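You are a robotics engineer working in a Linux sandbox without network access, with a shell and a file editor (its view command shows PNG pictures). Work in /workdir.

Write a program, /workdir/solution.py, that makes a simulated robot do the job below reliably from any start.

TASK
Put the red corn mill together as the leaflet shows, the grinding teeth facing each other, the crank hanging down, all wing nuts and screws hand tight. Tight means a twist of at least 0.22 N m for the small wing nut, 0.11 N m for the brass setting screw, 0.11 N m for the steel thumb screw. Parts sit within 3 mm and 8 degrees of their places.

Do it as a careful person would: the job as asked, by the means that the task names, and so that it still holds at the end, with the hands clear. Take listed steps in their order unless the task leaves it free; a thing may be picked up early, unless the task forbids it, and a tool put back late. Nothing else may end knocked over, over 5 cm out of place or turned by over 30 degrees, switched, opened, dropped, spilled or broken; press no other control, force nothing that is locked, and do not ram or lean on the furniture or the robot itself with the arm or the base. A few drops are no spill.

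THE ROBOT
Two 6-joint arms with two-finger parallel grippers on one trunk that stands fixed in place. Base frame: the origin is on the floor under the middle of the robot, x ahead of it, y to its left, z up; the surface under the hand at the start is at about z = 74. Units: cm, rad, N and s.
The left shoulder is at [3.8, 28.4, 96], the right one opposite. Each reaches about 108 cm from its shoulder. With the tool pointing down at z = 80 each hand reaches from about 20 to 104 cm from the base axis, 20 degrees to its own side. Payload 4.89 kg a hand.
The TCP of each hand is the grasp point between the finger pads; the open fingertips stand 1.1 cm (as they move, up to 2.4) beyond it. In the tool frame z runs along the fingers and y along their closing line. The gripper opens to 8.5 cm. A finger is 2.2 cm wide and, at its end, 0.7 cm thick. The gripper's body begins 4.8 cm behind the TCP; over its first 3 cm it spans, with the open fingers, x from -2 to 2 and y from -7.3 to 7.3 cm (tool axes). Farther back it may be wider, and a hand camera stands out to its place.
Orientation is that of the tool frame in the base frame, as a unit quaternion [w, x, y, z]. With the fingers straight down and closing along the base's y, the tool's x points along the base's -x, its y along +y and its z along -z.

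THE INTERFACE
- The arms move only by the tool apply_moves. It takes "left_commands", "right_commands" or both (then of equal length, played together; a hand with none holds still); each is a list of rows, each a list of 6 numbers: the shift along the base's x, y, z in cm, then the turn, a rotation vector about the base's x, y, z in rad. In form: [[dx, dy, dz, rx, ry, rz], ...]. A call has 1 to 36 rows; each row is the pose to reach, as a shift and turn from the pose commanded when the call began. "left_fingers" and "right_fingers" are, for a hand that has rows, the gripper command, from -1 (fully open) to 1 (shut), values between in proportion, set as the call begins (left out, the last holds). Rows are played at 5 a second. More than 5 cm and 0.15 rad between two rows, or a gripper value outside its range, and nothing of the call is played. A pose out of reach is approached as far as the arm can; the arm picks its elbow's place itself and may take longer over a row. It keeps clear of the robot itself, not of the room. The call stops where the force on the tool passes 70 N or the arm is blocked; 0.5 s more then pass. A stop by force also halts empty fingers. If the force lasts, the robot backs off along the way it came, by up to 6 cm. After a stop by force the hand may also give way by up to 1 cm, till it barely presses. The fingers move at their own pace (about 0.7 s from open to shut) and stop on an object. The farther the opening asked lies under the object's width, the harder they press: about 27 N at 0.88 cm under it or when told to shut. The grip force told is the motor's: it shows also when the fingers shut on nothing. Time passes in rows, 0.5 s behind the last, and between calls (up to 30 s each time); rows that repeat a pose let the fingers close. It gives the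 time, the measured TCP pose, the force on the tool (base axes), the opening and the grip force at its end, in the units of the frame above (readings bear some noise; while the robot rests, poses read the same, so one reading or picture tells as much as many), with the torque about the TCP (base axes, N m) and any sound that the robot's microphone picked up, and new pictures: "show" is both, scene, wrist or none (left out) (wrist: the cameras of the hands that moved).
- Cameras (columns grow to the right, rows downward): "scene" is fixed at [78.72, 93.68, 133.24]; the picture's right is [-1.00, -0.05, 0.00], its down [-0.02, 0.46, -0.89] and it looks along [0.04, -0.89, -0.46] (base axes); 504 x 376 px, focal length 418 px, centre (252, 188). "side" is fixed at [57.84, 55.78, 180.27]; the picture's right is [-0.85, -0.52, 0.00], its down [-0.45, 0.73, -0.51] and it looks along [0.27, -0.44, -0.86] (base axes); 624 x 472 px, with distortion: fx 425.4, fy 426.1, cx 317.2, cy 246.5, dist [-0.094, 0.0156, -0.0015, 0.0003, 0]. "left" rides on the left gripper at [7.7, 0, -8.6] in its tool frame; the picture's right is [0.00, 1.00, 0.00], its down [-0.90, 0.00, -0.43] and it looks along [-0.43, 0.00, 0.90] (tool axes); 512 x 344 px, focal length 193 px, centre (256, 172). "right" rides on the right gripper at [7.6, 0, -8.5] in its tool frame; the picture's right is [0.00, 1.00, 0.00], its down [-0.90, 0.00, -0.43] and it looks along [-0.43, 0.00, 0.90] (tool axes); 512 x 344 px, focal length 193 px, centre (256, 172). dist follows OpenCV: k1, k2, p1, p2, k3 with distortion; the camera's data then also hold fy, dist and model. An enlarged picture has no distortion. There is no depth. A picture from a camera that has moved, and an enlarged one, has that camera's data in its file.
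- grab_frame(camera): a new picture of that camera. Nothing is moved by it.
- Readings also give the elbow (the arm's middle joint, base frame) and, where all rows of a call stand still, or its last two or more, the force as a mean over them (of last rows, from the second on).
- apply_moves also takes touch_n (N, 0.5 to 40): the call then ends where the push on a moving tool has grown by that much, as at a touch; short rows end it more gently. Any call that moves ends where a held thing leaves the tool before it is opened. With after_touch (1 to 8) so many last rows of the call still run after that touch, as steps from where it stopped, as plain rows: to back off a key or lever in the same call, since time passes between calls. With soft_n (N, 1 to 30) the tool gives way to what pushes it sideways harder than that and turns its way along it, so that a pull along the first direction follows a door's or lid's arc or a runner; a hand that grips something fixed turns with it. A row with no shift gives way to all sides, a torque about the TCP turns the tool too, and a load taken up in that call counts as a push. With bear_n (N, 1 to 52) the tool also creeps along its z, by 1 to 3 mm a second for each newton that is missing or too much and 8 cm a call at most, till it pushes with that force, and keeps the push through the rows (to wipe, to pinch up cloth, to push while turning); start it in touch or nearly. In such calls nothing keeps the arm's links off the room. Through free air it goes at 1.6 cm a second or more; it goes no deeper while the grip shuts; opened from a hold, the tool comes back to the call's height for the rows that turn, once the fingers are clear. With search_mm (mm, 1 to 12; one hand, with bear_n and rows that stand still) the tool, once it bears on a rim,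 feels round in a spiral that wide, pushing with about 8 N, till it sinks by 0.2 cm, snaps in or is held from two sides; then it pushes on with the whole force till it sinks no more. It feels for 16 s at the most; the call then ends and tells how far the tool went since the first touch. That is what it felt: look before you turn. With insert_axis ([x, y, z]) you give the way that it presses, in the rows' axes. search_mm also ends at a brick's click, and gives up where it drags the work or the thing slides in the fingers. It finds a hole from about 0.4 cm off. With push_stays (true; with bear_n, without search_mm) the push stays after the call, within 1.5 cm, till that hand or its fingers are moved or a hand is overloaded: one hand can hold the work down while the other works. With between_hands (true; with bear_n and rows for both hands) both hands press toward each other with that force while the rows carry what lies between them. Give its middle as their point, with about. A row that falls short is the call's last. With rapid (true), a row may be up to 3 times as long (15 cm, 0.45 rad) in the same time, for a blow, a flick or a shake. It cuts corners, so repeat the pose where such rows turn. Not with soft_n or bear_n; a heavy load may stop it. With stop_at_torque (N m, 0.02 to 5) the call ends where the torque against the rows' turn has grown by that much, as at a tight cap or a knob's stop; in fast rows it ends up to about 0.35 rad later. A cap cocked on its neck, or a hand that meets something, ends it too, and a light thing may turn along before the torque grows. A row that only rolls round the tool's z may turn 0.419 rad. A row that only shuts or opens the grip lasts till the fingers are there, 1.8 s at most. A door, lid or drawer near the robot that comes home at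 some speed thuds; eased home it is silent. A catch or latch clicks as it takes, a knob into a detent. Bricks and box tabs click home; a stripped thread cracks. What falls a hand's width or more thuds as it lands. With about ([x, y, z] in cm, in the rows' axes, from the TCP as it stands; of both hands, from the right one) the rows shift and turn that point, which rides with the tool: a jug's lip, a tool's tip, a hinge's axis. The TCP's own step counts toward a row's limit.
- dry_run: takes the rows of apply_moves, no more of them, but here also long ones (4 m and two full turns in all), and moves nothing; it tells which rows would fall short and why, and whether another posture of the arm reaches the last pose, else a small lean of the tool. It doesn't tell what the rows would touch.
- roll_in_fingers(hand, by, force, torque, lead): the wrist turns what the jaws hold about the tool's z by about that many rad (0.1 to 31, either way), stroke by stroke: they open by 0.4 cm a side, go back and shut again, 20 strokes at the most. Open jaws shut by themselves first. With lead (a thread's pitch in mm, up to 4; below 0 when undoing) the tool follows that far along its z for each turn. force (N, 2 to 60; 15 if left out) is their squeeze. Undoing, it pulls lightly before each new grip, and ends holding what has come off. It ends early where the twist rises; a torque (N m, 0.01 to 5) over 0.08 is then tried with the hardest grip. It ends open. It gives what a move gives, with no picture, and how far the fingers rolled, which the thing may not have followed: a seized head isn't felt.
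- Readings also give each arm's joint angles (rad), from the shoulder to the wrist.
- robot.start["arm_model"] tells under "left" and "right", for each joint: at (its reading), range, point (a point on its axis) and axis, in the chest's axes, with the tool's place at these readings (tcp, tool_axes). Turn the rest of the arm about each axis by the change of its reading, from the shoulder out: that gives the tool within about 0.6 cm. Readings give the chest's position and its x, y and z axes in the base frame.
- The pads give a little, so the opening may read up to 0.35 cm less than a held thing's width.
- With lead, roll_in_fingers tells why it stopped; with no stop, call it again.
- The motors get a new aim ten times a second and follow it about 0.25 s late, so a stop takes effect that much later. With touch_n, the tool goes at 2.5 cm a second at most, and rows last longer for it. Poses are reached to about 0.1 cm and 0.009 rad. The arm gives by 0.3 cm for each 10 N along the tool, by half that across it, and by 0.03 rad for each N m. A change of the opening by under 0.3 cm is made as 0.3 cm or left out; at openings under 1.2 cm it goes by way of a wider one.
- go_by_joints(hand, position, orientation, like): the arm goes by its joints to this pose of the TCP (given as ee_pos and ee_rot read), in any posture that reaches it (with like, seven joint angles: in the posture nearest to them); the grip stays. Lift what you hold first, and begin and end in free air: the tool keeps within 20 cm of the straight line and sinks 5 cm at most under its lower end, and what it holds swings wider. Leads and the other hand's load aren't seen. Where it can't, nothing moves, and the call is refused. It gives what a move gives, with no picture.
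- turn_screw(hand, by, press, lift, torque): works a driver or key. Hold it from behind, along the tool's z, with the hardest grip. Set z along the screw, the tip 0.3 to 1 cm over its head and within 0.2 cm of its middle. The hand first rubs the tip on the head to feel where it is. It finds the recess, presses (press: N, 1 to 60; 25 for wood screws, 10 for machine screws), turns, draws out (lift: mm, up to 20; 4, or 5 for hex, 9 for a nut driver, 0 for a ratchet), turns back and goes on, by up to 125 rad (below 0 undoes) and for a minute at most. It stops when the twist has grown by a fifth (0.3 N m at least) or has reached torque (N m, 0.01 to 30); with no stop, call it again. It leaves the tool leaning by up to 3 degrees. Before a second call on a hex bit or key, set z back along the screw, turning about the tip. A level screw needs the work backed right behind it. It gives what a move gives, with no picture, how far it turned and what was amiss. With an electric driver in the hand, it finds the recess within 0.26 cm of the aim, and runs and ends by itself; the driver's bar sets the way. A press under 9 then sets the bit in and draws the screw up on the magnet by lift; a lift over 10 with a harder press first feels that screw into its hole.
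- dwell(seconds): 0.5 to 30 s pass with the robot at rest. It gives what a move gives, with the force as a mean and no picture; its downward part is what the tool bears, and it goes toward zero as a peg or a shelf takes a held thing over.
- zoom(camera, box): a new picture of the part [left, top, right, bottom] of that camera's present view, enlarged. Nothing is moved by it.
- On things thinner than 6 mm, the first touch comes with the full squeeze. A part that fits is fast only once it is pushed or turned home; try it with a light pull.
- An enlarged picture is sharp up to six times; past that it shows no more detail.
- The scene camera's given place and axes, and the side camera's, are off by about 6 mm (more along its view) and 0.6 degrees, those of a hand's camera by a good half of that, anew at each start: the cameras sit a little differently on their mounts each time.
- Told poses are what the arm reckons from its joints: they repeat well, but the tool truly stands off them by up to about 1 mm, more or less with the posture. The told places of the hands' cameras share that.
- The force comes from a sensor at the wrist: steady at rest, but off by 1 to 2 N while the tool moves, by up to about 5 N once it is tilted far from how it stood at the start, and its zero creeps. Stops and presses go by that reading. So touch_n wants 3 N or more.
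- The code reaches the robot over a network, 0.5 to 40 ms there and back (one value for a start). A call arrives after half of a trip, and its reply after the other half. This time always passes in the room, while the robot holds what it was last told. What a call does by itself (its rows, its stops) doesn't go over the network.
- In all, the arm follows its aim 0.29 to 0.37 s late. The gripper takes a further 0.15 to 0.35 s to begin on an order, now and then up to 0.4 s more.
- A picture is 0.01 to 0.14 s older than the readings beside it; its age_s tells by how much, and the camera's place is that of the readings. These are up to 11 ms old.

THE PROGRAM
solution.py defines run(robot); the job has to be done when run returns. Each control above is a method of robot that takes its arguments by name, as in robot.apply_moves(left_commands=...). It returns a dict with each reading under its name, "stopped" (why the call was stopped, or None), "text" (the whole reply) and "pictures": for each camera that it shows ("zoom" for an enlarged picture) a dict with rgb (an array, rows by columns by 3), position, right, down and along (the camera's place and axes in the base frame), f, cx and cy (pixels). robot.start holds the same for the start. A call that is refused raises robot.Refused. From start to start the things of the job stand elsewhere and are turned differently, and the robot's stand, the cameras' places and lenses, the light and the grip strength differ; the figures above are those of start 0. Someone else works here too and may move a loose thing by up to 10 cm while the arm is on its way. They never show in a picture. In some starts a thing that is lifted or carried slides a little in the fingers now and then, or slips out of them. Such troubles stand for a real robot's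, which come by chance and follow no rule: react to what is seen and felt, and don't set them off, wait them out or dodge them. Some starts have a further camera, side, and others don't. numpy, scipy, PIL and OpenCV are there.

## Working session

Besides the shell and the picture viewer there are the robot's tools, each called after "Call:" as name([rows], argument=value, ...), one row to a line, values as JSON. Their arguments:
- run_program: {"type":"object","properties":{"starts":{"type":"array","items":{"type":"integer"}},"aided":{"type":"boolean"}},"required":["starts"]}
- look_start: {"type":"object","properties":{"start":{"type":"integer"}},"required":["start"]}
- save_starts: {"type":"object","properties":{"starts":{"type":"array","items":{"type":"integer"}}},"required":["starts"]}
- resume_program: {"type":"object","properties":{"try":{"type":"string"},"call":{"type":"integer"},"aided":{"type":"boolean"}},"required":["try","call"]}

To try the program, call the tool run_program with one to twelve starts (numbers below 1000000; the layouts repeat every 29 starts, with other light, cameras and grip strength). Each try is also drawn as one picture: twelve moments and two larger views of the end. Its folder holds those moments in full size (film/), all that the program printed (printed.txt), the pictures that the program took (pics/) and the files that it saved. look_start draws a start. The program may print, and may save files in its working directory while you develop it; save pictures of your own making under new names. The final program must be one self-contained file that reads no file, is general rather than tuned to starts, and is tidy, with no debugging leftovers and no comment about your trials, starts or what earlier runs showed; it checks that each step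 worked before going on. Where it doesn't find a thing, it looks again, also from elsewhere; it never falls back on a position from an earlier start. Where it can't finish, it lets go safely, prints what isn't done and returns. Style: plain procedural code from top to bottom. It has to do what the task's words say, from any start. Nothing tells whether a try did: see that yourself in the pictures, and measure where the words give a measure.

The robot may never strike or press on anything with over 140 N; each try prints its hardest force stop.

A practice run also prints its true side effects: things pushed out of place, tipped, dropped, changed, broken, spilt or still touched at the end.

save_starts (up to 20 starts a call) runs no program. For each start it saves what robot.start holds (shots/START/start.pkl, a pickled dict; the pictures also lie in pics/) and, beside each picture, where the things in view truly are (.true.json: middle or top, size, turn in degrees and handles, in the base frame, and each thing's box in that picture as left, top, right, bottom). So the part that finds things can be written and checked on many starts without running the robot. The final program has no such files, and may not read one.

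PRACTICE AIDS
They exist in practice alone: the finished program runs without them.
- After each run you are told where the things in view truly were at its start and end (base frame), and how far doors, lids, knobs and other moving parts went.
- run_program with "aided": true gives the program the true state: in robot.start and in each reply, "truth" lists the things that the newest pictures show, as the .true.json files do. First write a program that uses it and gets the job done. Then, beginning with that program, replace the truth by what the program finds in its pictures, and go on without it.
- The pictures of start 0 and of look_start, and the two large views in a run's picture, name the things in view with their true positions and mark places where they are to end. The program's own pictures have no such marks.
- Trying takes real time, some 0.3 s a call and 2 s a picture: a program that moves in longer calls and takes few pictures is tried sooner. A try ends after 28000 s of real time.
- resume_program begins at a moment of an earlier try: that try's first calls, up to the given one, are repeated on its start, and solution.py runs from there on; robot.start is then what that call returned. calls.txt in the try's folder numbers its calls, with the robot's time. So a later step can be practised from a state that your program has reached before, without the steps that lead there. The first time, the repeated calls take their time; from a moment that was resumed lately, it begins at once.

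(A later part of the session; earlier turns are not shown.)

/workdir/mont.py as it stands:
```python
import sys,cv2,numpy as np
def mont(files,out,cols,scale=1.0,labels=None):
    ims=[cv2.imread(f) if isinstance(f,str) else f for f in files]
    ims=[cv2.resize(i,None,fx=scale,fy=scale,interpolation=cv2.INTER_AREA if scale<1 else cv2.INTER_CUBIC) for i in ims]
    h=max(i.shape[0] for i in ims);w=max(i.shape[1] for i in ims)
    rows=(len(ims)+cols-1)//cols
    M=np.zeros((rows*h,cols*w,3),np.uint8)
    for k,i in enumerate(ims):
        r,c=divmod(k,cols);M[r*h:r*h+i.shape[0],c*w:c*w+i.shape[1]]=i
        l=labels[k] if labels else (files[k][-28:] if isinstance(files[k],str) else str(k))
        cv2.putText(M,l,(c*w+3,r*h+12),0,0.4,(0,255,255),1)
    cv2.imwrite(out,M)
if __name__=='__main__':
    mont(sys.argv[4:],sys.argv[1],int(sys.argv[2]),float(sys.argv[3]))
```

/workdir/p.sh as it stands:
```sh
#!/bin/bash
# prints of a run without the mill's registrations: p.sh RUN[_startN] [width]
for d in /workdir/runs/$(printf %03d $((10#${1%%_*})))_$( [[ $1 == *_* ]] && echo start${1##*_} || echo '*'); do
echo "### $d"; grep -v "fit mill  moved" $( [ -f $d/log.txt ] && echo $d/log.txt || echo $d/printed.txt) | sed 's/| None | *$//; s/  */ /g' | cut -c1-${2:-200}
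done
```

```bash
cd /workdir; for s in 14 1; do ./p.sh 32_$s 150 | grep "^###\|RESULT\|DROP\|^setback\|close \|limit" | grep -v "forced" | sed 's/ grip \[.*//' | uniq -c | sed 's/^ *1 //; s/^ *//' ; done
```

```text
### /workdir/runs/032_start14
#94 close left ring w=0.8 of 0.8 tries 2
DROP ring at [85.4 4.6 93.3]
#124 close left ring w=1.84 of 1.9 tries 0
#137 close right ring w=1.8 of 1.9 tries 0
#153 close left ring w=0.8 of 0.8 tries 2
RESULT ring ok calls 92 real 335
#186 close left auger w=3.96 of 3.98 tries 2
DROP auger at [85. 14.5 90. ]
#217 close right auger w=3.96 of 3.98 tries 0
#229 close left auger w=3.96 of 3.98 tries 2
#260 close left auger w=1.6 of 1.6 tries 0
RESULT auger ok calls 91 real 466
#277 close left disc w=3.16 of 3.18 tries 2
DROP disc at [82.6 23.2 84.6]
#312 close left disc w=3.16 of 3.18 tries 2
RESULT disc ok calls 65 real 195
#343 close left thimble w=1.96 of 2 tries 2
DROP thimble at [ 79.8 1.1 103.3]
5 setback: there is no room to take the thimble
#430 close left thimble w=1.96 of 2 tries 2
2 setback: the left hand meets resistance too early
2 setback: the thimble cannot be handed over
RESULT thimble FAILED calls 135 real 987
#482 close left yoke w=1.4 of 1.41 tries 2
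DROP yoke at [83.8 17.1 84. ]
#514 close left yoke w=1.4 of 1.41 tries 2
RESULT yoke ok calls 60 real 216
#544 close left first wing nut w=0.44 of 0.45 tries 2
DROP first wing nut at [90. 30.9 84.7]
9 setback: there is no room to take the first wing nut
RESULT first wing nut FAILED calls 147 real 638
#691 close left second wing nut w=0.44 of 0.45 tries 2
DROP second wing nut at [89.2 8.6 89.3]
9 setback: there is no room to take the second wing nut
RESULT second wing nut FAILED calls 686 real 3195
#1380 close left setting screw w=0.56 of 0.56 tries 2
DROP setting screw at [84.4 9.7 90.2]
#1414 close right setting screw w=0.76 of 0.8 tries 0
#1427 close left setting screw w=0.56 of 0.56 tries 2
setback: the setting screw has not caught its thread
setback: the setting screw does not show on the mill
RESULT setting screw ok calls 165 real 563
#1545 close right collar w=2.8 of 2.78 tries 2
DROP collar at [ 79.5 -13.5 86.5]
#1574 close right collar w=2.76 of 2.78 tries 2
RESULT collar ok calls 53 real 137
#1599 close right crank w=0.8 of 0.8 tries 2
DROP crank at [ 91.7 -27.3 90.4]
#1629 close right crank w=0.8 of 0.8 tries 0
#1642 close left crank w=2.76 of 2.8 tries 0
3 setback: the crank does not show between the fingers
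setback: the crank has slipped out of the fingers
5 setback: there is no room to take the crank
RESULT crank FAILED calls 353 real 1211
### /workdir/runs/032_start1
#61 close left ring w=0.79 of 0.8 tries 2
DROP ring at [85.4 2.9 91.6]
#94 close left ring w=1.96 of 1.9 tries 0
#106 close right ring w=2.0 of 1.9 tries 0
#121 close left ring w=0.79 of 0.8 tries 2
RESULT ring ok calls 87 real 311
#149 close left auger w=3.96 of 3.98 tries 2
DROP auger at [77.7 22.4 86.9]
#181 close right auger w=3.96 of 3.98 tries 0
#194 close left auger w=3.96 of 3.98 tries 2
#220 close left auger w=1.6 of 1.6 tries 0
RESULT auger ok calls 88 real 416
#237 close left disc w=3.17 of 3.18 tries 2
DROP disc at [83.8 18.9 86.2]
setback: the disc is not to be seen
8 setback: there is no room to take the disc
RESULT disc FAILED calls 287 real 1032
#525 close left thimble w=1.96 of 2 tries 2
DROP thimble at [ 85.9 6. 104.4]
2 setback: the thimble is not to be seen
2 setback: there is no room to take the thimble
setback: the thimble is not where it was
setback: there is no room to take the thimble
2 setback: the thimble is not to be seen
setback: there is no room to take the thimble
RESULT thimble FAILED calls 946 real 2138
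setback: the yoke is not where it was
#1491 close left yoke w=1.4 of 1.41 tries 2
DROP yoke at [85. 18.7 83.5]
#1518 close right yoke w=1.6 of 1.4 tries 0
#1531 close left yoke w=1.4 of 1.41 tries 2
RESULT yoke ok calls 90 real 248
#1564 close left first wing nut w=0.43 of 0.45 tries 2
DROP first wing nut at [76.9 18.4 82.9]
#1593 close left first wing nut w=0.43 of 0.45 tries 2
RESULT first wing nut ok calls 115 real 314
#1679 close left second wing nut w=0.43 of 0.45 tries 2
DROP second wing nut at [86.8 9.4 87.6]
9 setback: there is no room to take the second wing nut
RESULT second wing nut FAILED calls 162 real 841
#1842 close left setting screw w=0.56 of 0.56 tries 2
DROP setting screw at [85.5 12.8 94.4]
#1871 close left setting screw w=4.0 of 4 tries 0
#1884 close right setting screw w=0.76 of 0.8 tries 0
#1900 close left setting screw w=0.56 of 0.56 tries 2
RESULT setting screw ok calls 153 real 451
#1996 close right collar w=2.72 of 2.78 tries 2
DROP collar at [ 76.4 -11.4 83.9]
#2026 close right collar w=2.75 of 2.78 tries 2
RESULT collar ok calls 60 real 132
#2056 close right crank w=0.79 of 0.8 tries 2
DROP crank at [ 80.2 -28.5 80.2]
#2084 close right crank w=0.79 of 0.8 tries 0
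#2096 close left crank w=2.81 of 2.82 tries 0
#2111 close right crank w=0.79 of 0.8 tries 2
RESULT crank ok calls 83 real 183
#2139 close right thumb screw w=0.56 of 0.56 tries 2
DROP thumb screw at [ 71.7 -14.3 82.9]
#2168 close left thumb screw w=2.81 of 2.8 tries 0
#2181 close right thumb screw w=0.56 of 0.56 tries 2
RESULT thumb screw ok calls 131 real 348
#2270 close left guard w=1.21 of 1.05 tries 2
DROP guard at [ 77.5 3.1 100. ]
setback: the left hand did not get there (stopped in row 18 (left hand): the force on the tool passed its limit at 88 N (the readings are from after t
5 setback: the guard is not to be seen
2 setback: there is no room to take the guard
setback: the guard is not to be seen
RESULT guard FAILED calls 773 real 2812
10 setback: there is no room to take the hopper
RESULT hopper FAILED calls 196 real 342
```

```bash
cd /workdir; ls; wc -l src/*; cat mk.sh; cat p.sh; cat ol.py; cat xd.py; cat xz.py
```

```text
__pycache__
b_old.py
body.pkl
body2.pkl
e1.py
ed.py
f1.py
f2.py
f3.py
f4.py
f5.py
f6.py
f7.py
f8.py
f9.py
good_v2.py
kin.py
lib0.py
mk.sh
mont.py
off.py
ol.py
p.sh
pics
runs
shapefit.py
shots
solution.py
src
src_v1
start0
t1.py
t2.py
t3.py
t4.py
t5.py
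t6.py
t7.py
t8.py
v
x0.py
x1.py
x2.py
x3.py
xd.py
xz.py
   94 src/a_math.py
  133 src/b_solid.py
  164 src/c_things.py
  106 src/c_w_parts.py
  275 src/d_arm.py
  201 src/e_see.py
  231 src/f_find.py
  234 src/g_handle.py
  136 src/h_fit.py
   88 src/i_screw.py
  109 src/x_run.py
  143 src/y_dev.py
 1914 total
#!/bin/bash
# mk.sh extras... : dev build;  mk.sh : final build
cd /workdir
if [ $# -gt 0 ]; then cat src/[a-x]_*.py src/y_dev.py "$@" > solution.py; else cat src/[a-x]_*.py > solution.py; fi
python3 -m py_compile solution.py
#!/bin/bash
# prints of a run without the mill's registrations: p.sh RUN[_startN] [width]
for d in /workdir/runs/$(printf %03d $((10#${1%%_*})))_$( [[ $1 == *_* ]] && echo start${1##*_} || echo '*'); do
echo "### $d"; grep -v "fit mill  moved" $( [ -f $d/log.txt ] && echo $d/log.txt || echo $d/printed.txt) | sed 's/| None | *$//; s/  */ /g' | cut -c1-${2:-200}
done
# offline helpers on the current sources
import glob,json,sys,types,subprocess,os
for f in sorted(glob.glob('/workdir/src/[a-y]_*.py')):
    if 'b_old' not in f: exec(open(f).read())
from mont import mont
def rundir(r): return glob.glob(f'/workdir/runs/{r:03d}_*')[0] if isinstance(r,int) else f'/workdir/runs/{r[0]:03d}_start{r[1]}'
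def ostate(r,tag):
    st=pickle.load(open(f'{rundir(r)}/state_{tag}.pkl','rb')); where.clear(); where.update(st['where']); hands.update(st['hands']); link.update(st['link'])
    link['robot']=types.SimpleNamespace(start=st['start']); readings.update(st['start']); readings.update(st.get('readings',{})); return st
def opic(r,n,hand,w=8.5):
    f=glob.glob(f'{rundir(r)}/pics/{n:03d}_*.png')[0]
    raw=json.load(open(f[:-4]+'.json')); raw['rgb']=cv2.imread(f)[:,:,::-1].copy()
    boxes = gripper_boxes(w + 0.1)[:7]
    fingers = shape(*[solid for box in boxes for solid in mirrored(block(*box), 1)])
    return {**prepared(raw), "hand": hand, "told": told_pose(raw),"grippers": [(fingers, inv(hands[hand]["mount"] @ hands[hand]["lens"]))],'age':raw.get('age_s')}
os.makedirs('/workdir/v/o',exist_ok=True); os.chdir('/workdir/v/o')
def opanos(r):
    st=ostate(r,'cal'); pics=[]
    for p in link['pics']:
        pics.append({**p, **prepared({'rgb':p['rgb'],'f':p['f'],'cx':p['centre'][0]+.5,'cy':p['centre'][1]+.5})})
    return pics

import re
def zooms(d):
    calls=[int(l.split()[0]) for l in open(d+'/calls.txt') if l.split()[-1] in('zoom',)]
    files=sorted(glob.glob(d+'/pics/*_zoom.png'))
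    return dict(zip(calls[-len(files):],files))
def pic_of(f,hand,w=8.5):
    raw=json.load(open(f[:-4]+'.json')); raw['rgb']=cv2.imread(f)[:,:,::-1].copy()
    return {**prepared(raw),"hand":hand,"told":told_pose(raw),"grippers":[(gripper_shape(round(w+.1,1),7), inv(hands[hand]["mount"] @ hands[hand]["lens"]))]}
def nums(s): return vec(*map(float,s.split()))
# forced drops: every part is dropped once on its way (development only)
DROP = {"left": {}, "rng": None}
_follow = follow
def follow(hand, way):
    name = hands[hand]["load"]
    if name and DROP["left"].get(name, 0) > 0 and hands[hand]["tries"] > 0:
        DROP["left"][name] -= 1
        k = max(1, int(DROP["rng"].uniform(0.05, 1.05) * len(way[0])))
        _follow(hand, (way[0][:k], way[1][:k]))
        print(f"  DROP {name} at", middle_of(name, where[name]).round(1))
        hands[hand]["load"] = None
        w = width(hand); set_fingers(hand, w + 1.0); play(hand, [hands[hand]["goal"]]); set_fingers(hand, 0)
        hands[hand]["load"] = name
        raise Setback("forced drop")
    _follow(hand, way)
def drop_run(robot, names=None, todo=None):
    DROP["rng"] = np.random.default_rng(int(robot.start["left_ee_pos"][0] * 1000) + DROP.get("seed", 0))
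    DROP["left"] = {n: 1 for n in (SEATS if names is None else names)}
    if todo is None:
        connect(robot); survey()
    failed = []
    for name in todo or SEATS:
        n0 = DEV["n"]; t0 = time.time()
        ok = persist(lambda again: assemble(name, again or DROP.pop("again", False)), 10)
        print(f"RESULT {name} {'ok' if ok else 'FAILED'} calls {DEV['n'] - n0} real {time.time() - t0:.0f}")
        if not ok:
            failed.append(name); persist(lambda _: recover(), 1); persist(clear_away, 3)
            if name in ("auger", "yoke", "crank", "hopper"): break
    persist(clear_away, 3)
    print("!! failed:", failed)
def run(robot): drop_run(robot)
run = logged(run)
run = logged(run)
```

```bash
cd /workdir; cat src/a_math.py src/b_solid.py src/c_things.py
```

```text
from functools import cache

import cv2
import numpy as np
from scipy.ndimage import minimum_filter1d
from scipy.optimize import least_squares
from scipy.sparse.csgraph import dijkstra
from scipy.spatial import ConvexHull, cKDTree
from scipy.spatial.transform import Rotation

X, Y, Z = np.eye(3)


# ---------------------------------------------------------------- poses (4 x 4 matrices, cm)

def vec(*values):
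    return np.array(values, float)


def unit(v):
    v = np.asarray(v, float)
    return v / np.maximum(np.linalg.norm(v, axis=-1, keepdims=True), 1e-12)


def grid(low, high, step):
    lines = [np.arange(a, b + 1e-6, step) for a, b in zip(low, high)]
    return np.stack(np.meshgrid(*lines), -1).reshape(-1, len(low))


def pose(place=(0, 0, 0), turn=(0, 0, 0)):
    T = np.eye(4)
    T[:3, :3] = cv2.Rodrigues(vec(*turn))[0]
    T[:3, 3] = place
    return T


def shift(x=0.0, y=0.0, z=0.0):
    return pose((x, y, z))


def spin(axis, angle):
    return pose(turn=np.asarray(axis, float) * angle)


def turns(axis, count):
    return [spin(axis, 2 * np.pi * k / count) for k in range(count)]


def aim(place, z, x):
    """The pose at a place with its z along one direction and its x toward another."""
    z = unit(z)
    x = unit(x - z * np.dot(x, z))
    T = np.eye(4)
    T[:3] = np.c_[x, np.cross(z, x), z, place]
    return T


def inv(T):
    return np.linalg.inv(T)


def apply(T, points):
    return np.asarray(points, float) @ T[:3, :3].T + T[:3, 3]


def turn_of(T):
    return Rotation.from_matrix(T[:3, :3]).as_rotvec()


def moved(T, offset):
    """T shifted by an offset given in the outer frame."""
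    return pose(offset) @ T


def back(T, way):
    """T drawn back along its own z."""
    return T @ shift(z=-way)


def distance(a, b):
    return float(np.linalg.norm(a[:3, 3] - b[:3, 3]))


def angle(a, b):
    return float(np.linalg.norm(turn_of(inv(a) @ b)))


def between(a, b, share):
    """The pose that share of the way from a to b."""
    T = a @ pose(turn=turn_of(inv(a) @ b) * share)
    T[:3, 3] = a[:3, 3] + (b - a)[:3, 3] * share
    return T



# ---------------------------------------------------------------- solids and their outlines

def loft(outlines, heights, axis):
    """A solid through flat outlines that are stacked along axis 0, 1 or 2."""
    rings = np.array([np.c_[o, np.full(len(o), h)] for o, h in zip(outlines, heights)])
    return rings[..., [[2, 0, 1], [0, 2, 1], [0, 1, 2]][axis]]


def lathe(axis, *profile, sides=32):
    """A turned solid from (radius, height) pairs; a negative radius is half the side of a square."""
    a = np.arange(sides) * 2 * np.pi / sides
    circle = np.c_[np.cos(a), np.sin(a)]
    square = circle / np.abs(circle).max(1, keepdims=True)
    return loft([circle * r if r >= 0 else square * -r for r, _ in profile], [h for _, h in profile], axis)


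def rod(axis, radius, low, high, sides=32):
    return lathe(axis, (0, low), (radius, low), (radius, high), (0, high), sides=sides)


def prism(axis, outline, low, high):
    outline = np.asarray(outline, float)
    middle = np.broadcast_to(outline.mean(0), outline.shape)
    return loft([middle, outline, outline, middle], [low, low, high, high], axis)


def block(x, y, z):
    return prism(2, [(x[0], y[0]), (x[1], y[0]), (x[1], y[1]), (x[0], y[1])], *z)


def mirrored(solid, axis=0):
    return [solid, solid * np.where(np.arange(3) == axis, -1, 1)]


def shape(*solids):
    """Triangles, edges with the normals of the two faces that meet there, and points all over the surface."""
    triangles, edges = [], []
    for s in solids:
        n = np.roll(s, -1, 1)
        triangles += [np.stack([s[:-1], n[:-1], n[1:]], 2), np.stack([s[:-1], n[1:], s[1:]], 2)]
        normal = unit(np.cross(n[1:] - s[:-1], s[1:] - n[:-1]))
        padded = np.concatenate([normal[-1:], normal, normal[:1]])
        first = 0 if np.allclose(s[0], s[-1]) else 1
        edges += [np.stack([s, n, padded[:-1], padded[1:]], 2)[first:-1],
                  np.stack([s[:-1], s[1:], np.roll(normal, 1, 1), normal], 2)]
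    triangles = np.concatenate([t.reshape(-1, 3, 3) for t in triangles])
    edges = np.concatenate([e.reshape(-1, 4, 3) for e in edges])
    area = np.linalg.norm(np.cross(triangles[:, 1] - triangles[:, 0], triangles[:, 2] - triangles[:, 0]), axis=1)
    chance = np.random.default_rng(0)
    picked = triangles[chance.choice(len(area), int(area.sum() * 6), p=area / area.sum())]
    points = np.r_[triangles.reshape(-1, 3), (picked * chance.dirichlet([0.5] * 3, len(picked))[..., None]).sum(1)]
    points = points[np.unique(np.round(points / 0.45), axis=0, return_index=True)[1]]
    return {"triangles": triangles[area > 1e-6], "edges": edges, "points": points}


def pixels(picture, points):
    """Pixel places of points given in the camera's frame."""
    return points[..., :2] / np.maximum(points[..., 2:], 0.5) * picture["f"] + picture["centre"]


def hidden(points, triangles, slack=0.06):
    """Which points (camera frame) lie behind one of the triangles."""
    a, b, c = triangles[triangles[:, :, 2].max(1) > 0].transpose(1, 0, 2)
    planes = np.stack([np.cross(b, c), np.cross(c, a), np.cross(a, b)])
    volume = (a * planes[0]).sum(1)
    planes = (planes / np.where(np.abs(volume) < 1e-9, 1e-9, volume)[:, None]).astype(np.float32)
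    rays = points.astype(np.float32)
    u, v, w = rays @ planes[0].T, rays @ planes[1].T, rays @ planes[2].T
    behind = u + v + w > 1 + slack / np.linalg.norm(points, axis=1)[:, None]
    return ((u > 0) & (v > 0) & (w > 0) & behind).any(1)


def outline(picture, form, seen, blockers=(), gap=4.0, margin=3):
    """Points on the edges of a shape that show in a picture, and the edges' directions (shape's frame).

    seen is the shape's pose in the camera's frame; blockers are (shape, seen) pairs that may hide it."""
    a, b, n1, n2 = form["edges"].transpose(1, 0, 2)
    sight = unit((a + b) / 2 - inv(seen)[:3, 3])
    rim = (n1 * sight).sum(1) * (n2 * sight).sum(1) < 0
    sharp = np.abs((n1 * n2).sum(1)) < 0.8
    span = np.linalg.norm(pixels(picture, apply(seen, b)) - pixels(picture, apply(seen, a)), axis=1)
    ends = np.cumsum(np.minimum(span, 600) * (rim | sharp))
    marks = np.arange(gap / 2, ends[-1], gap)
    k = np.searchsorted(ends, marks)
    share = (ends[k] - marks) / np.minimum(span[k], 600)
    points = a[k] + share[:, None] * (b - a)[k]
    q = apply(seen, points)
    at = pixels(picture, q)
    keep = (q[:, 2] > 1) & (at > margin).all(1) & (at < picture["size"] - 1 - margin).all(1)
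    normal = unit(np.cross(sight[k], (b - a)[k])) @ seen[:3, :3].T * 0.004
    if keep.any():
        solid = np.concatenate([apply(T, f["triangles"]) for f, T in [(form, seen), *blockers]])
        corners = pixels(picture, solid)
        solid = solid[(corners.max(1) > at[keep].min(0)).all(1) & (corners.min(1) < at[keep].max(0)).all(1)
                      & (solid[..., 2].min(1) < q[:, 2].max())]
        keep[keep] = ~(hidden((q + normal)[keep], solid) & hidden((q - normal)[keep], solid))
    return points[keep], unit(b - a)[k][keep]


def edge_frames(picture, seen, points, directions):
    """Pixel places of outline points and the unit normals of the outline there."""
    at = pixels(picture, apply(seen, points))
    along = unit(pixels(picture, apply(seen, points + 0.01 * directions)) - at)
    return at, along[:, ::-1] * (1, -1)


def edge_offsets(picture, at, normal, reach):
    """How far along each normal the likeliest colour edge lies (pixels), and how strong it is."""
    n = int(np.ceil(reach)) + 2
    steps = np.arange(-n, n + 1.0)
    grid = (at[:, None, None] + steps[:, None, None] * normal[:, None, None]
            + np.arange(-2.0, 3)[:, None] * (normal[:, ::-1] * (1, -1))[:, None, None])
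    grid = grid.reshape(len(at), -1, 2).astype(np.float32)
    colour = cv2.remap(picture["image"], grid, None, cv2.INTER_LINEAR, borderMode=cv2.BORDER_REPLICATE)
    colour = colour.reshape(len(at), len(steps), 5, 3).mean(2)
    g = np.linalg.norm(colour[:, 2:] - colour[:, :-2], axis=2)
    left, mid, right = g[:, :-2], g[:, 1:-1], g[:, 2:]
    merit = (mid >= left) * (mid > right) * mid / (mid + 8) * np.exp(-(steps[2:-2] / reach) ** 2)
    rows, best = np.arange(len(at)), merit.argmax(1)
    left, mid, right = left[rows, best], mid[rows, best], right[rows, best]
    fine = np.clip(0.5 * (right - left) / np.maximum(2 * mid - left - right, 1e-6), -0.5, 0.5)
    return steps[2:-2][best] + fine, mid * (merit.max(1) > 0)


def prepared(raw):
    """A picture in Lab colours, with its lens data."""
    lab = cv2.cvtColor(np.asarray(raw["rgb"], np.float32) / 255, cv2.COLOR_RGB2Lab)
    image = cv2.GaussianBlur(lab * np.float32([1, 1.2, 1.2]), (0, 0), 0.9)
    return {"image": image, "size": vec(*image.shape[1::-1]), "f": float(raw["f"]),
            "centre": vec(raw["cx"], raw["cy"]) - 0.5, "maps": {}}


# ---------------------------------------------------------------- the mill's parts, each in its own frame

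def body_solids():
    """The origin is on the mill's axis in the spigot's face; y points out of the front and z up."""
    return [lathe(1, (0, -9), (2.04, -9), (2.04, -0.16), (2.2, 0), (2.3, 0), (2.4, -0.1), (2.4, -0.8), (3.09, -0.8),
                  (3.09, -1.41), (2.69, -1.41), (2.69, -10.8), (1.5, -12), (1.29, -13.6), (0.87, -13.6),
                  (0.87, -11.6), (0, -11.6)),
            lathe(2, (2.7, 0), (2.7, 5.19), (2.27, 5.19), (2.27, 1.8), (0, 1.8)) + (0, -6.3, 0),
            *mirrored(block((2.6, 6.35), (-1.94, -1.02), (-0.856, 0.856))),
            *mirrored(lathe(1, (0, -1.02), (0.743, -1.02), (0.743, 4), (0.3, 4), (0.3, 5.57), (0.22, 5.65), (0, 5.65),
                            sides=24) + (5.6, 0, 0)),
            prism(2, [(-0.35, -0.8), (0.35, -0.8), (0.35, -0.16), (0.2, 0), (-0.2, 0), (-0.35, -0.16)], 2.3, 2.71),
            lathe(2, (-0.59, 2.5), (-0.59, 4), (-0.41, 4), (-0.41, 5.45), (-0.28, 5.8), (0, 5.8), sides=8)
            + (0, -2.31, 0),
            rod(2, 1.5, -10, -2.3) + (0, -6.3, 0),
            block((-4.75, 4.75), (-11.21, -1.39), (-15.5, -14.63))]


def ring_solids():
    a = np.linspace(0.193, 2 * np.pi - 0.193, 34)
    circle = np.c_[np.sin(a), np.cos(a)]
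    bore, mouth = (np.r_[[(0.47, 2.81)], circle * r, [(-0.47, 2.81)]] for r in (2.45, 2.55))
    rim = np.r_[[(0.05, 1)], circle, [(-0.05, 1)]] * 4.09
    return [loft([mouth, rim, rim, bore, bore, mouth], [0, 0, 0.69, 0.69, 0.1, 0], 1)]


def auger_solids():
    turns = np.linspace(0, 4.25, 103)[:, None]
    radius, side = vec(1.11, 1.99, 1.99, 1.11), vec(-0.31, -0.2, 0.2, 0.31)
    flights = np.stack([radius * np.sin(2 * np.pi * turns), -9.7 + 2.15 * turns + side,
                        radius * np.cos(2 * np.pi * turns)], -1)
    return [flights, lathe(1, (0, -17.35), (-0.32, -17.35), (-0.563, -16.75), (-0.563, -14.55), (0.8, -14.55),
                           (0.8, -11.32), (1.11, -11.32), (1.99, -10.43), (1.99, -10.13), (1.21, -10.13),
                           (1.21, -0.34), (1.99, -0.34), (1.99, 0), (-0.804, 0), (-0.804, 1.56), (-0.52, 2.12),
                           (0.5, 2.12), (0.5, 3.34), (0.4, 3.44), (0, 3.44))]


def guard_solids():
    a = np.linspace(-1.048, 1.048, 9)[:, None]
    radius, side = vec(4.49, 4.8, 4.8, 4.49), vec(1.19, 1.19, 3.8, 3.8)
    arch = np.stack([radius * np.sin(a), side + 0 * a, radius * np.cos(a) - 4], -1)
    first, last = (np.broadcast_to(end.mean(0), (1, 4, 3)) for end in arch[[0, -1]])
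    return [np.concatenate([first, arch, last]),
            lathe(2, (-0.418, 0), (-0.754, 0), (-0.754, 1.6), (-0.418, 1.6), (-0.418, 0), sides=8),
            block((-0.59, 0.59), (0.754, 1.21), (0.62, 1.15)), block((-0.49, 0.49), (1.21, 3.58), (0.78, 2.96))]


def screw_solids(half_head, shank, boss):
    head = half_head + [(-x, z) for x, z in half_head[::-1]]
    return [lathe(2, (0, 0.08), (shank - 0.09, 0.08), (shank, 0.3), (shank, 1.65), (boss, 1.65), (boss - 0.04, 1.93),
                  (boss - 0.2, 2.22), (0, 2.22), sides=24),
            prism(1, head, -0.28, 0.28)]


NUT = shape(lathe(2, (0.32, 0), (0.84, 0), (0.7, 1), (0.32, 1), (0.32, 0), sides=24),
            *mirrored(prism(1, [(0.5, 0.05), (1.7, 0.8), (1.7, 1.7), (1.19, 1.9), (0.5, 0.98)], -0.227, 0.227)))
SOCKET = shape(rod(2, 1.1, -0.2, 1.8))
SHAPES = {
    "mill": shape(*body_solids()),
    "ring": shape(*ring_solids()),
    "auger": shape(*auger_solids()),
    "disc": shape(lathe(1, (-0.83, 0), (4.09, 0), (4.09, 0.69), (1.59, 0.69), (1.59, 2.02), (-0.83, 2.02), (-0.83, 0))),
    "thimble": shape(lathe(2, (0, 1.32), (0.53, 1.32), (0.53, 0), (1, 0), (1, 1.5), (0.78, 1.62), (0, 1.62))),
    "yoke": shape(lathe(1, (0.4, -0.51), (1.08, -0.51), (1.08, 0.9), (0.4, 0.9), (0.4, -0.51)),
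                  *mirrored(lathe(1, (0.49, -0.5), (1.09, -0.5), (1.09, 0.5), (0.49, 0.5), (0.49, -0.5)) + (5.6, 0, 0)),
                  *mirrored(block((0.8, 4.8), (-0.454, 0.454), (-0.7, 0.7)))),
    "first wing nut": NUT,
    "second wing nut": NUT,
    "setting screw": shape(*screw_solids([(0.69, 2.13), (2, 2.65), (2, 3.62), (1.5, 4)], 0.38, 0.75)),
    "collar": shape(lathe(2, (0.827, 0), (1.39, 0), (1.39, 0.9), (0.9, 0.9), (0.827, 0.82), (0.827, 0))),
    "crank": shape(lathe(1, (-0.585, -1.1), (1.4, -1.1), (1.4, 1.1), (-0.585, 1.1), (-0.585, -1.1)),
                   lathe(2, (0.785, 1), (0.785, 2.19), (0.3, 2.19), (0.3, 1), sides=24),
                   prism(1, [(-0.89, -1), (0.89, -1), (0.62, -12.7), (-0.62, -12.7)], -0.4, 0.4),
                   lathe(1, (0, -0.4), (1.1, -0.4), (1.41, -0.9), (1.41, -7.5), (0.9, -7.92), (0, -7.92), sides=24)
                   + (0, 0, -12)),
    "thumb screw": shape(*screw_solids([(0.58, 2.07), (1.4, 2.62), (1.4, 3.62), (0.9, 4)], 0.3, 0.69)),
    "guard": shape(*guard_solids()),
    "hopper": shape(lathe(2, (1.77, 0), (2.16, 0), (2.16, 1.75), (2.69, 1.75), (6.25, 9.3), (6.14, 10.76),
                          (5.83, 10.76), (5.83, 9.3), (2.33, 1.95), (1.77, 1.95), (1.77, 0))),
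    "cover": shape(lathe(2, (0, 0), (5.45, 0), (5.45, 0.76), (6.5, 0.76), (6.5, 1.5), (1.25, 1.7), (1.25, 3.8),
                         (0.96, 4.1), (0, 4.1))),
    "board": shape(block((-19.85, 5.95), (-17.65, 8.1), (-16.5, -15.5)),
                   lathe(2, (4.2, -14.63), (2.2, -13), (1.5, -10)) + (0, -6.3, 0)),
    "backdrop": shape(prism(1, [(10, -16.5), (10.2, -16.5), (25.2, 11), (25, 11)], -3, 55)),
    "ring holder": shape(block((-3.05, 3.05), (-0.7, -0.05), (-4.1, -2.3)),
                         block((-3.05, 3.05), (0.85, 1.45), (-4.1, -2.3))),
    "disc holder": shape(block((-3.05, 3.05), (-0.7, -0.1), (-4.1, -2.35)),
                         block((-3.05, 3.05), (0.8, 1.45), (-4.1, -2.35)),
                         block((-14.4, 14), (-11.95, 11.3), (-5.1, -4.1)),
                         *[block((x, x + 2), (y, y + 0.7), (-4.1, -3.1)) for x in (-0.25, 5.3) for y in (-8.7, -6.8)],
                         *[rod(2, 0.25, -4.1, -3.5, sides=8) + (11, y, 0) for y in (2.6, 8.45)]),
    "auger holder": shape(*[s for y in ((-9.85, -8.7), (-1.95, -0.65))
                            for s in mirrored(block((1.7, 2.8), y, (-2.8, -1.1)))]),
    "guard holder": shape(block((-0.6, 0.6), (-0.6, 0.6), (-2.05, 0)), rod(2, 0.35, 0, 1.7, sides=8)),
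    "setting screw holder": SOCKET,
    "thumb screw holder": SOCKET,
}

FORWARD, BACKWARD = spin(X, -np.pi / 2), spin(X, np.pi / 2)
SEATS = {  # in the mill's frame and in the leaflet's order
    "ring": shift(y=-0.8),
    "auger": shift(y=-0.03),
    "disc": shift(y=0.12),
    "thimble": shift(y=2.15) @ FORWARD,
    "yoke": shift(y=4.46),
    "first wing nut": shift(-5.6, 4.95) @ FORWARD,
    "second wing nut": shift(5.6, 4.95) @ FORWARD,
    "setting screw": shift(y=3.77) @ FORWARD,
    "collar": shift(y=-13.6) @ BACKWARD,
    "crank": shift(y=-15.65),
    "thumb screw": shift(0, -15.65, 0.56),
    "guard": shift(0, -2.31, 4),
    "hopper": shift(0, -6.3, 3.44),
    "cover": shift(0, -6.3, 13.44),
}

LAID_OUT = {  # how the parts stand on a flat top or in their holders, the most distinct ones first
    "hopper": shift(),
    "cover": shift(),
    "crank": shift(z=1.4) @ spin(Y, np.pi / 2),
    "auger": shift(z=2.8),
    "ring": shift(z=4.05),
    "disc": shift(z=4.1),
    "guard": shift(z=2.05),
    "yoke": shift(z=1.1),
    "collar": shift(),
    "thimble": shift(),
    "thumb screw": shift(z=0.2),
    "setting screw": shift(z=0.2),
    "first wing nut": shift(),
    "second wing nut": shift(),
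}
CARRIERS = {"setting screw": "yoke", "thumb screw": "crank", "cover": "hopper"}

link = {}       # the robot and the table's height
readings = {}   # its latest readings
where = {}      # the poses of the things that have been found, in the base frame
hands = {}      # for each hand: the pose commanded, where its camera sits, and what it holds in which way


class Setback(Exception):
    """A step did not go as it should."""


def points_of(name):
    return apply(where[name], SHAPES[name]["points"])


def middle_of(name, T):
    return apply(T, SHAPES[name]["points"].mean(0))


@cache
def radius_of(name):
    points = SHAPES[name]["points"]
    return np.linalg.norm(points - points.mean(0), axis=1).max()


def seat_of(name):
    """Where a part belongs, going by the part that carries it."""
    carrier = CARRIERS.get(name)
    return (where[carrier] @ inv(SEATS[carrier]) if carrier else where["mill"]) @ SEATS[name]
```

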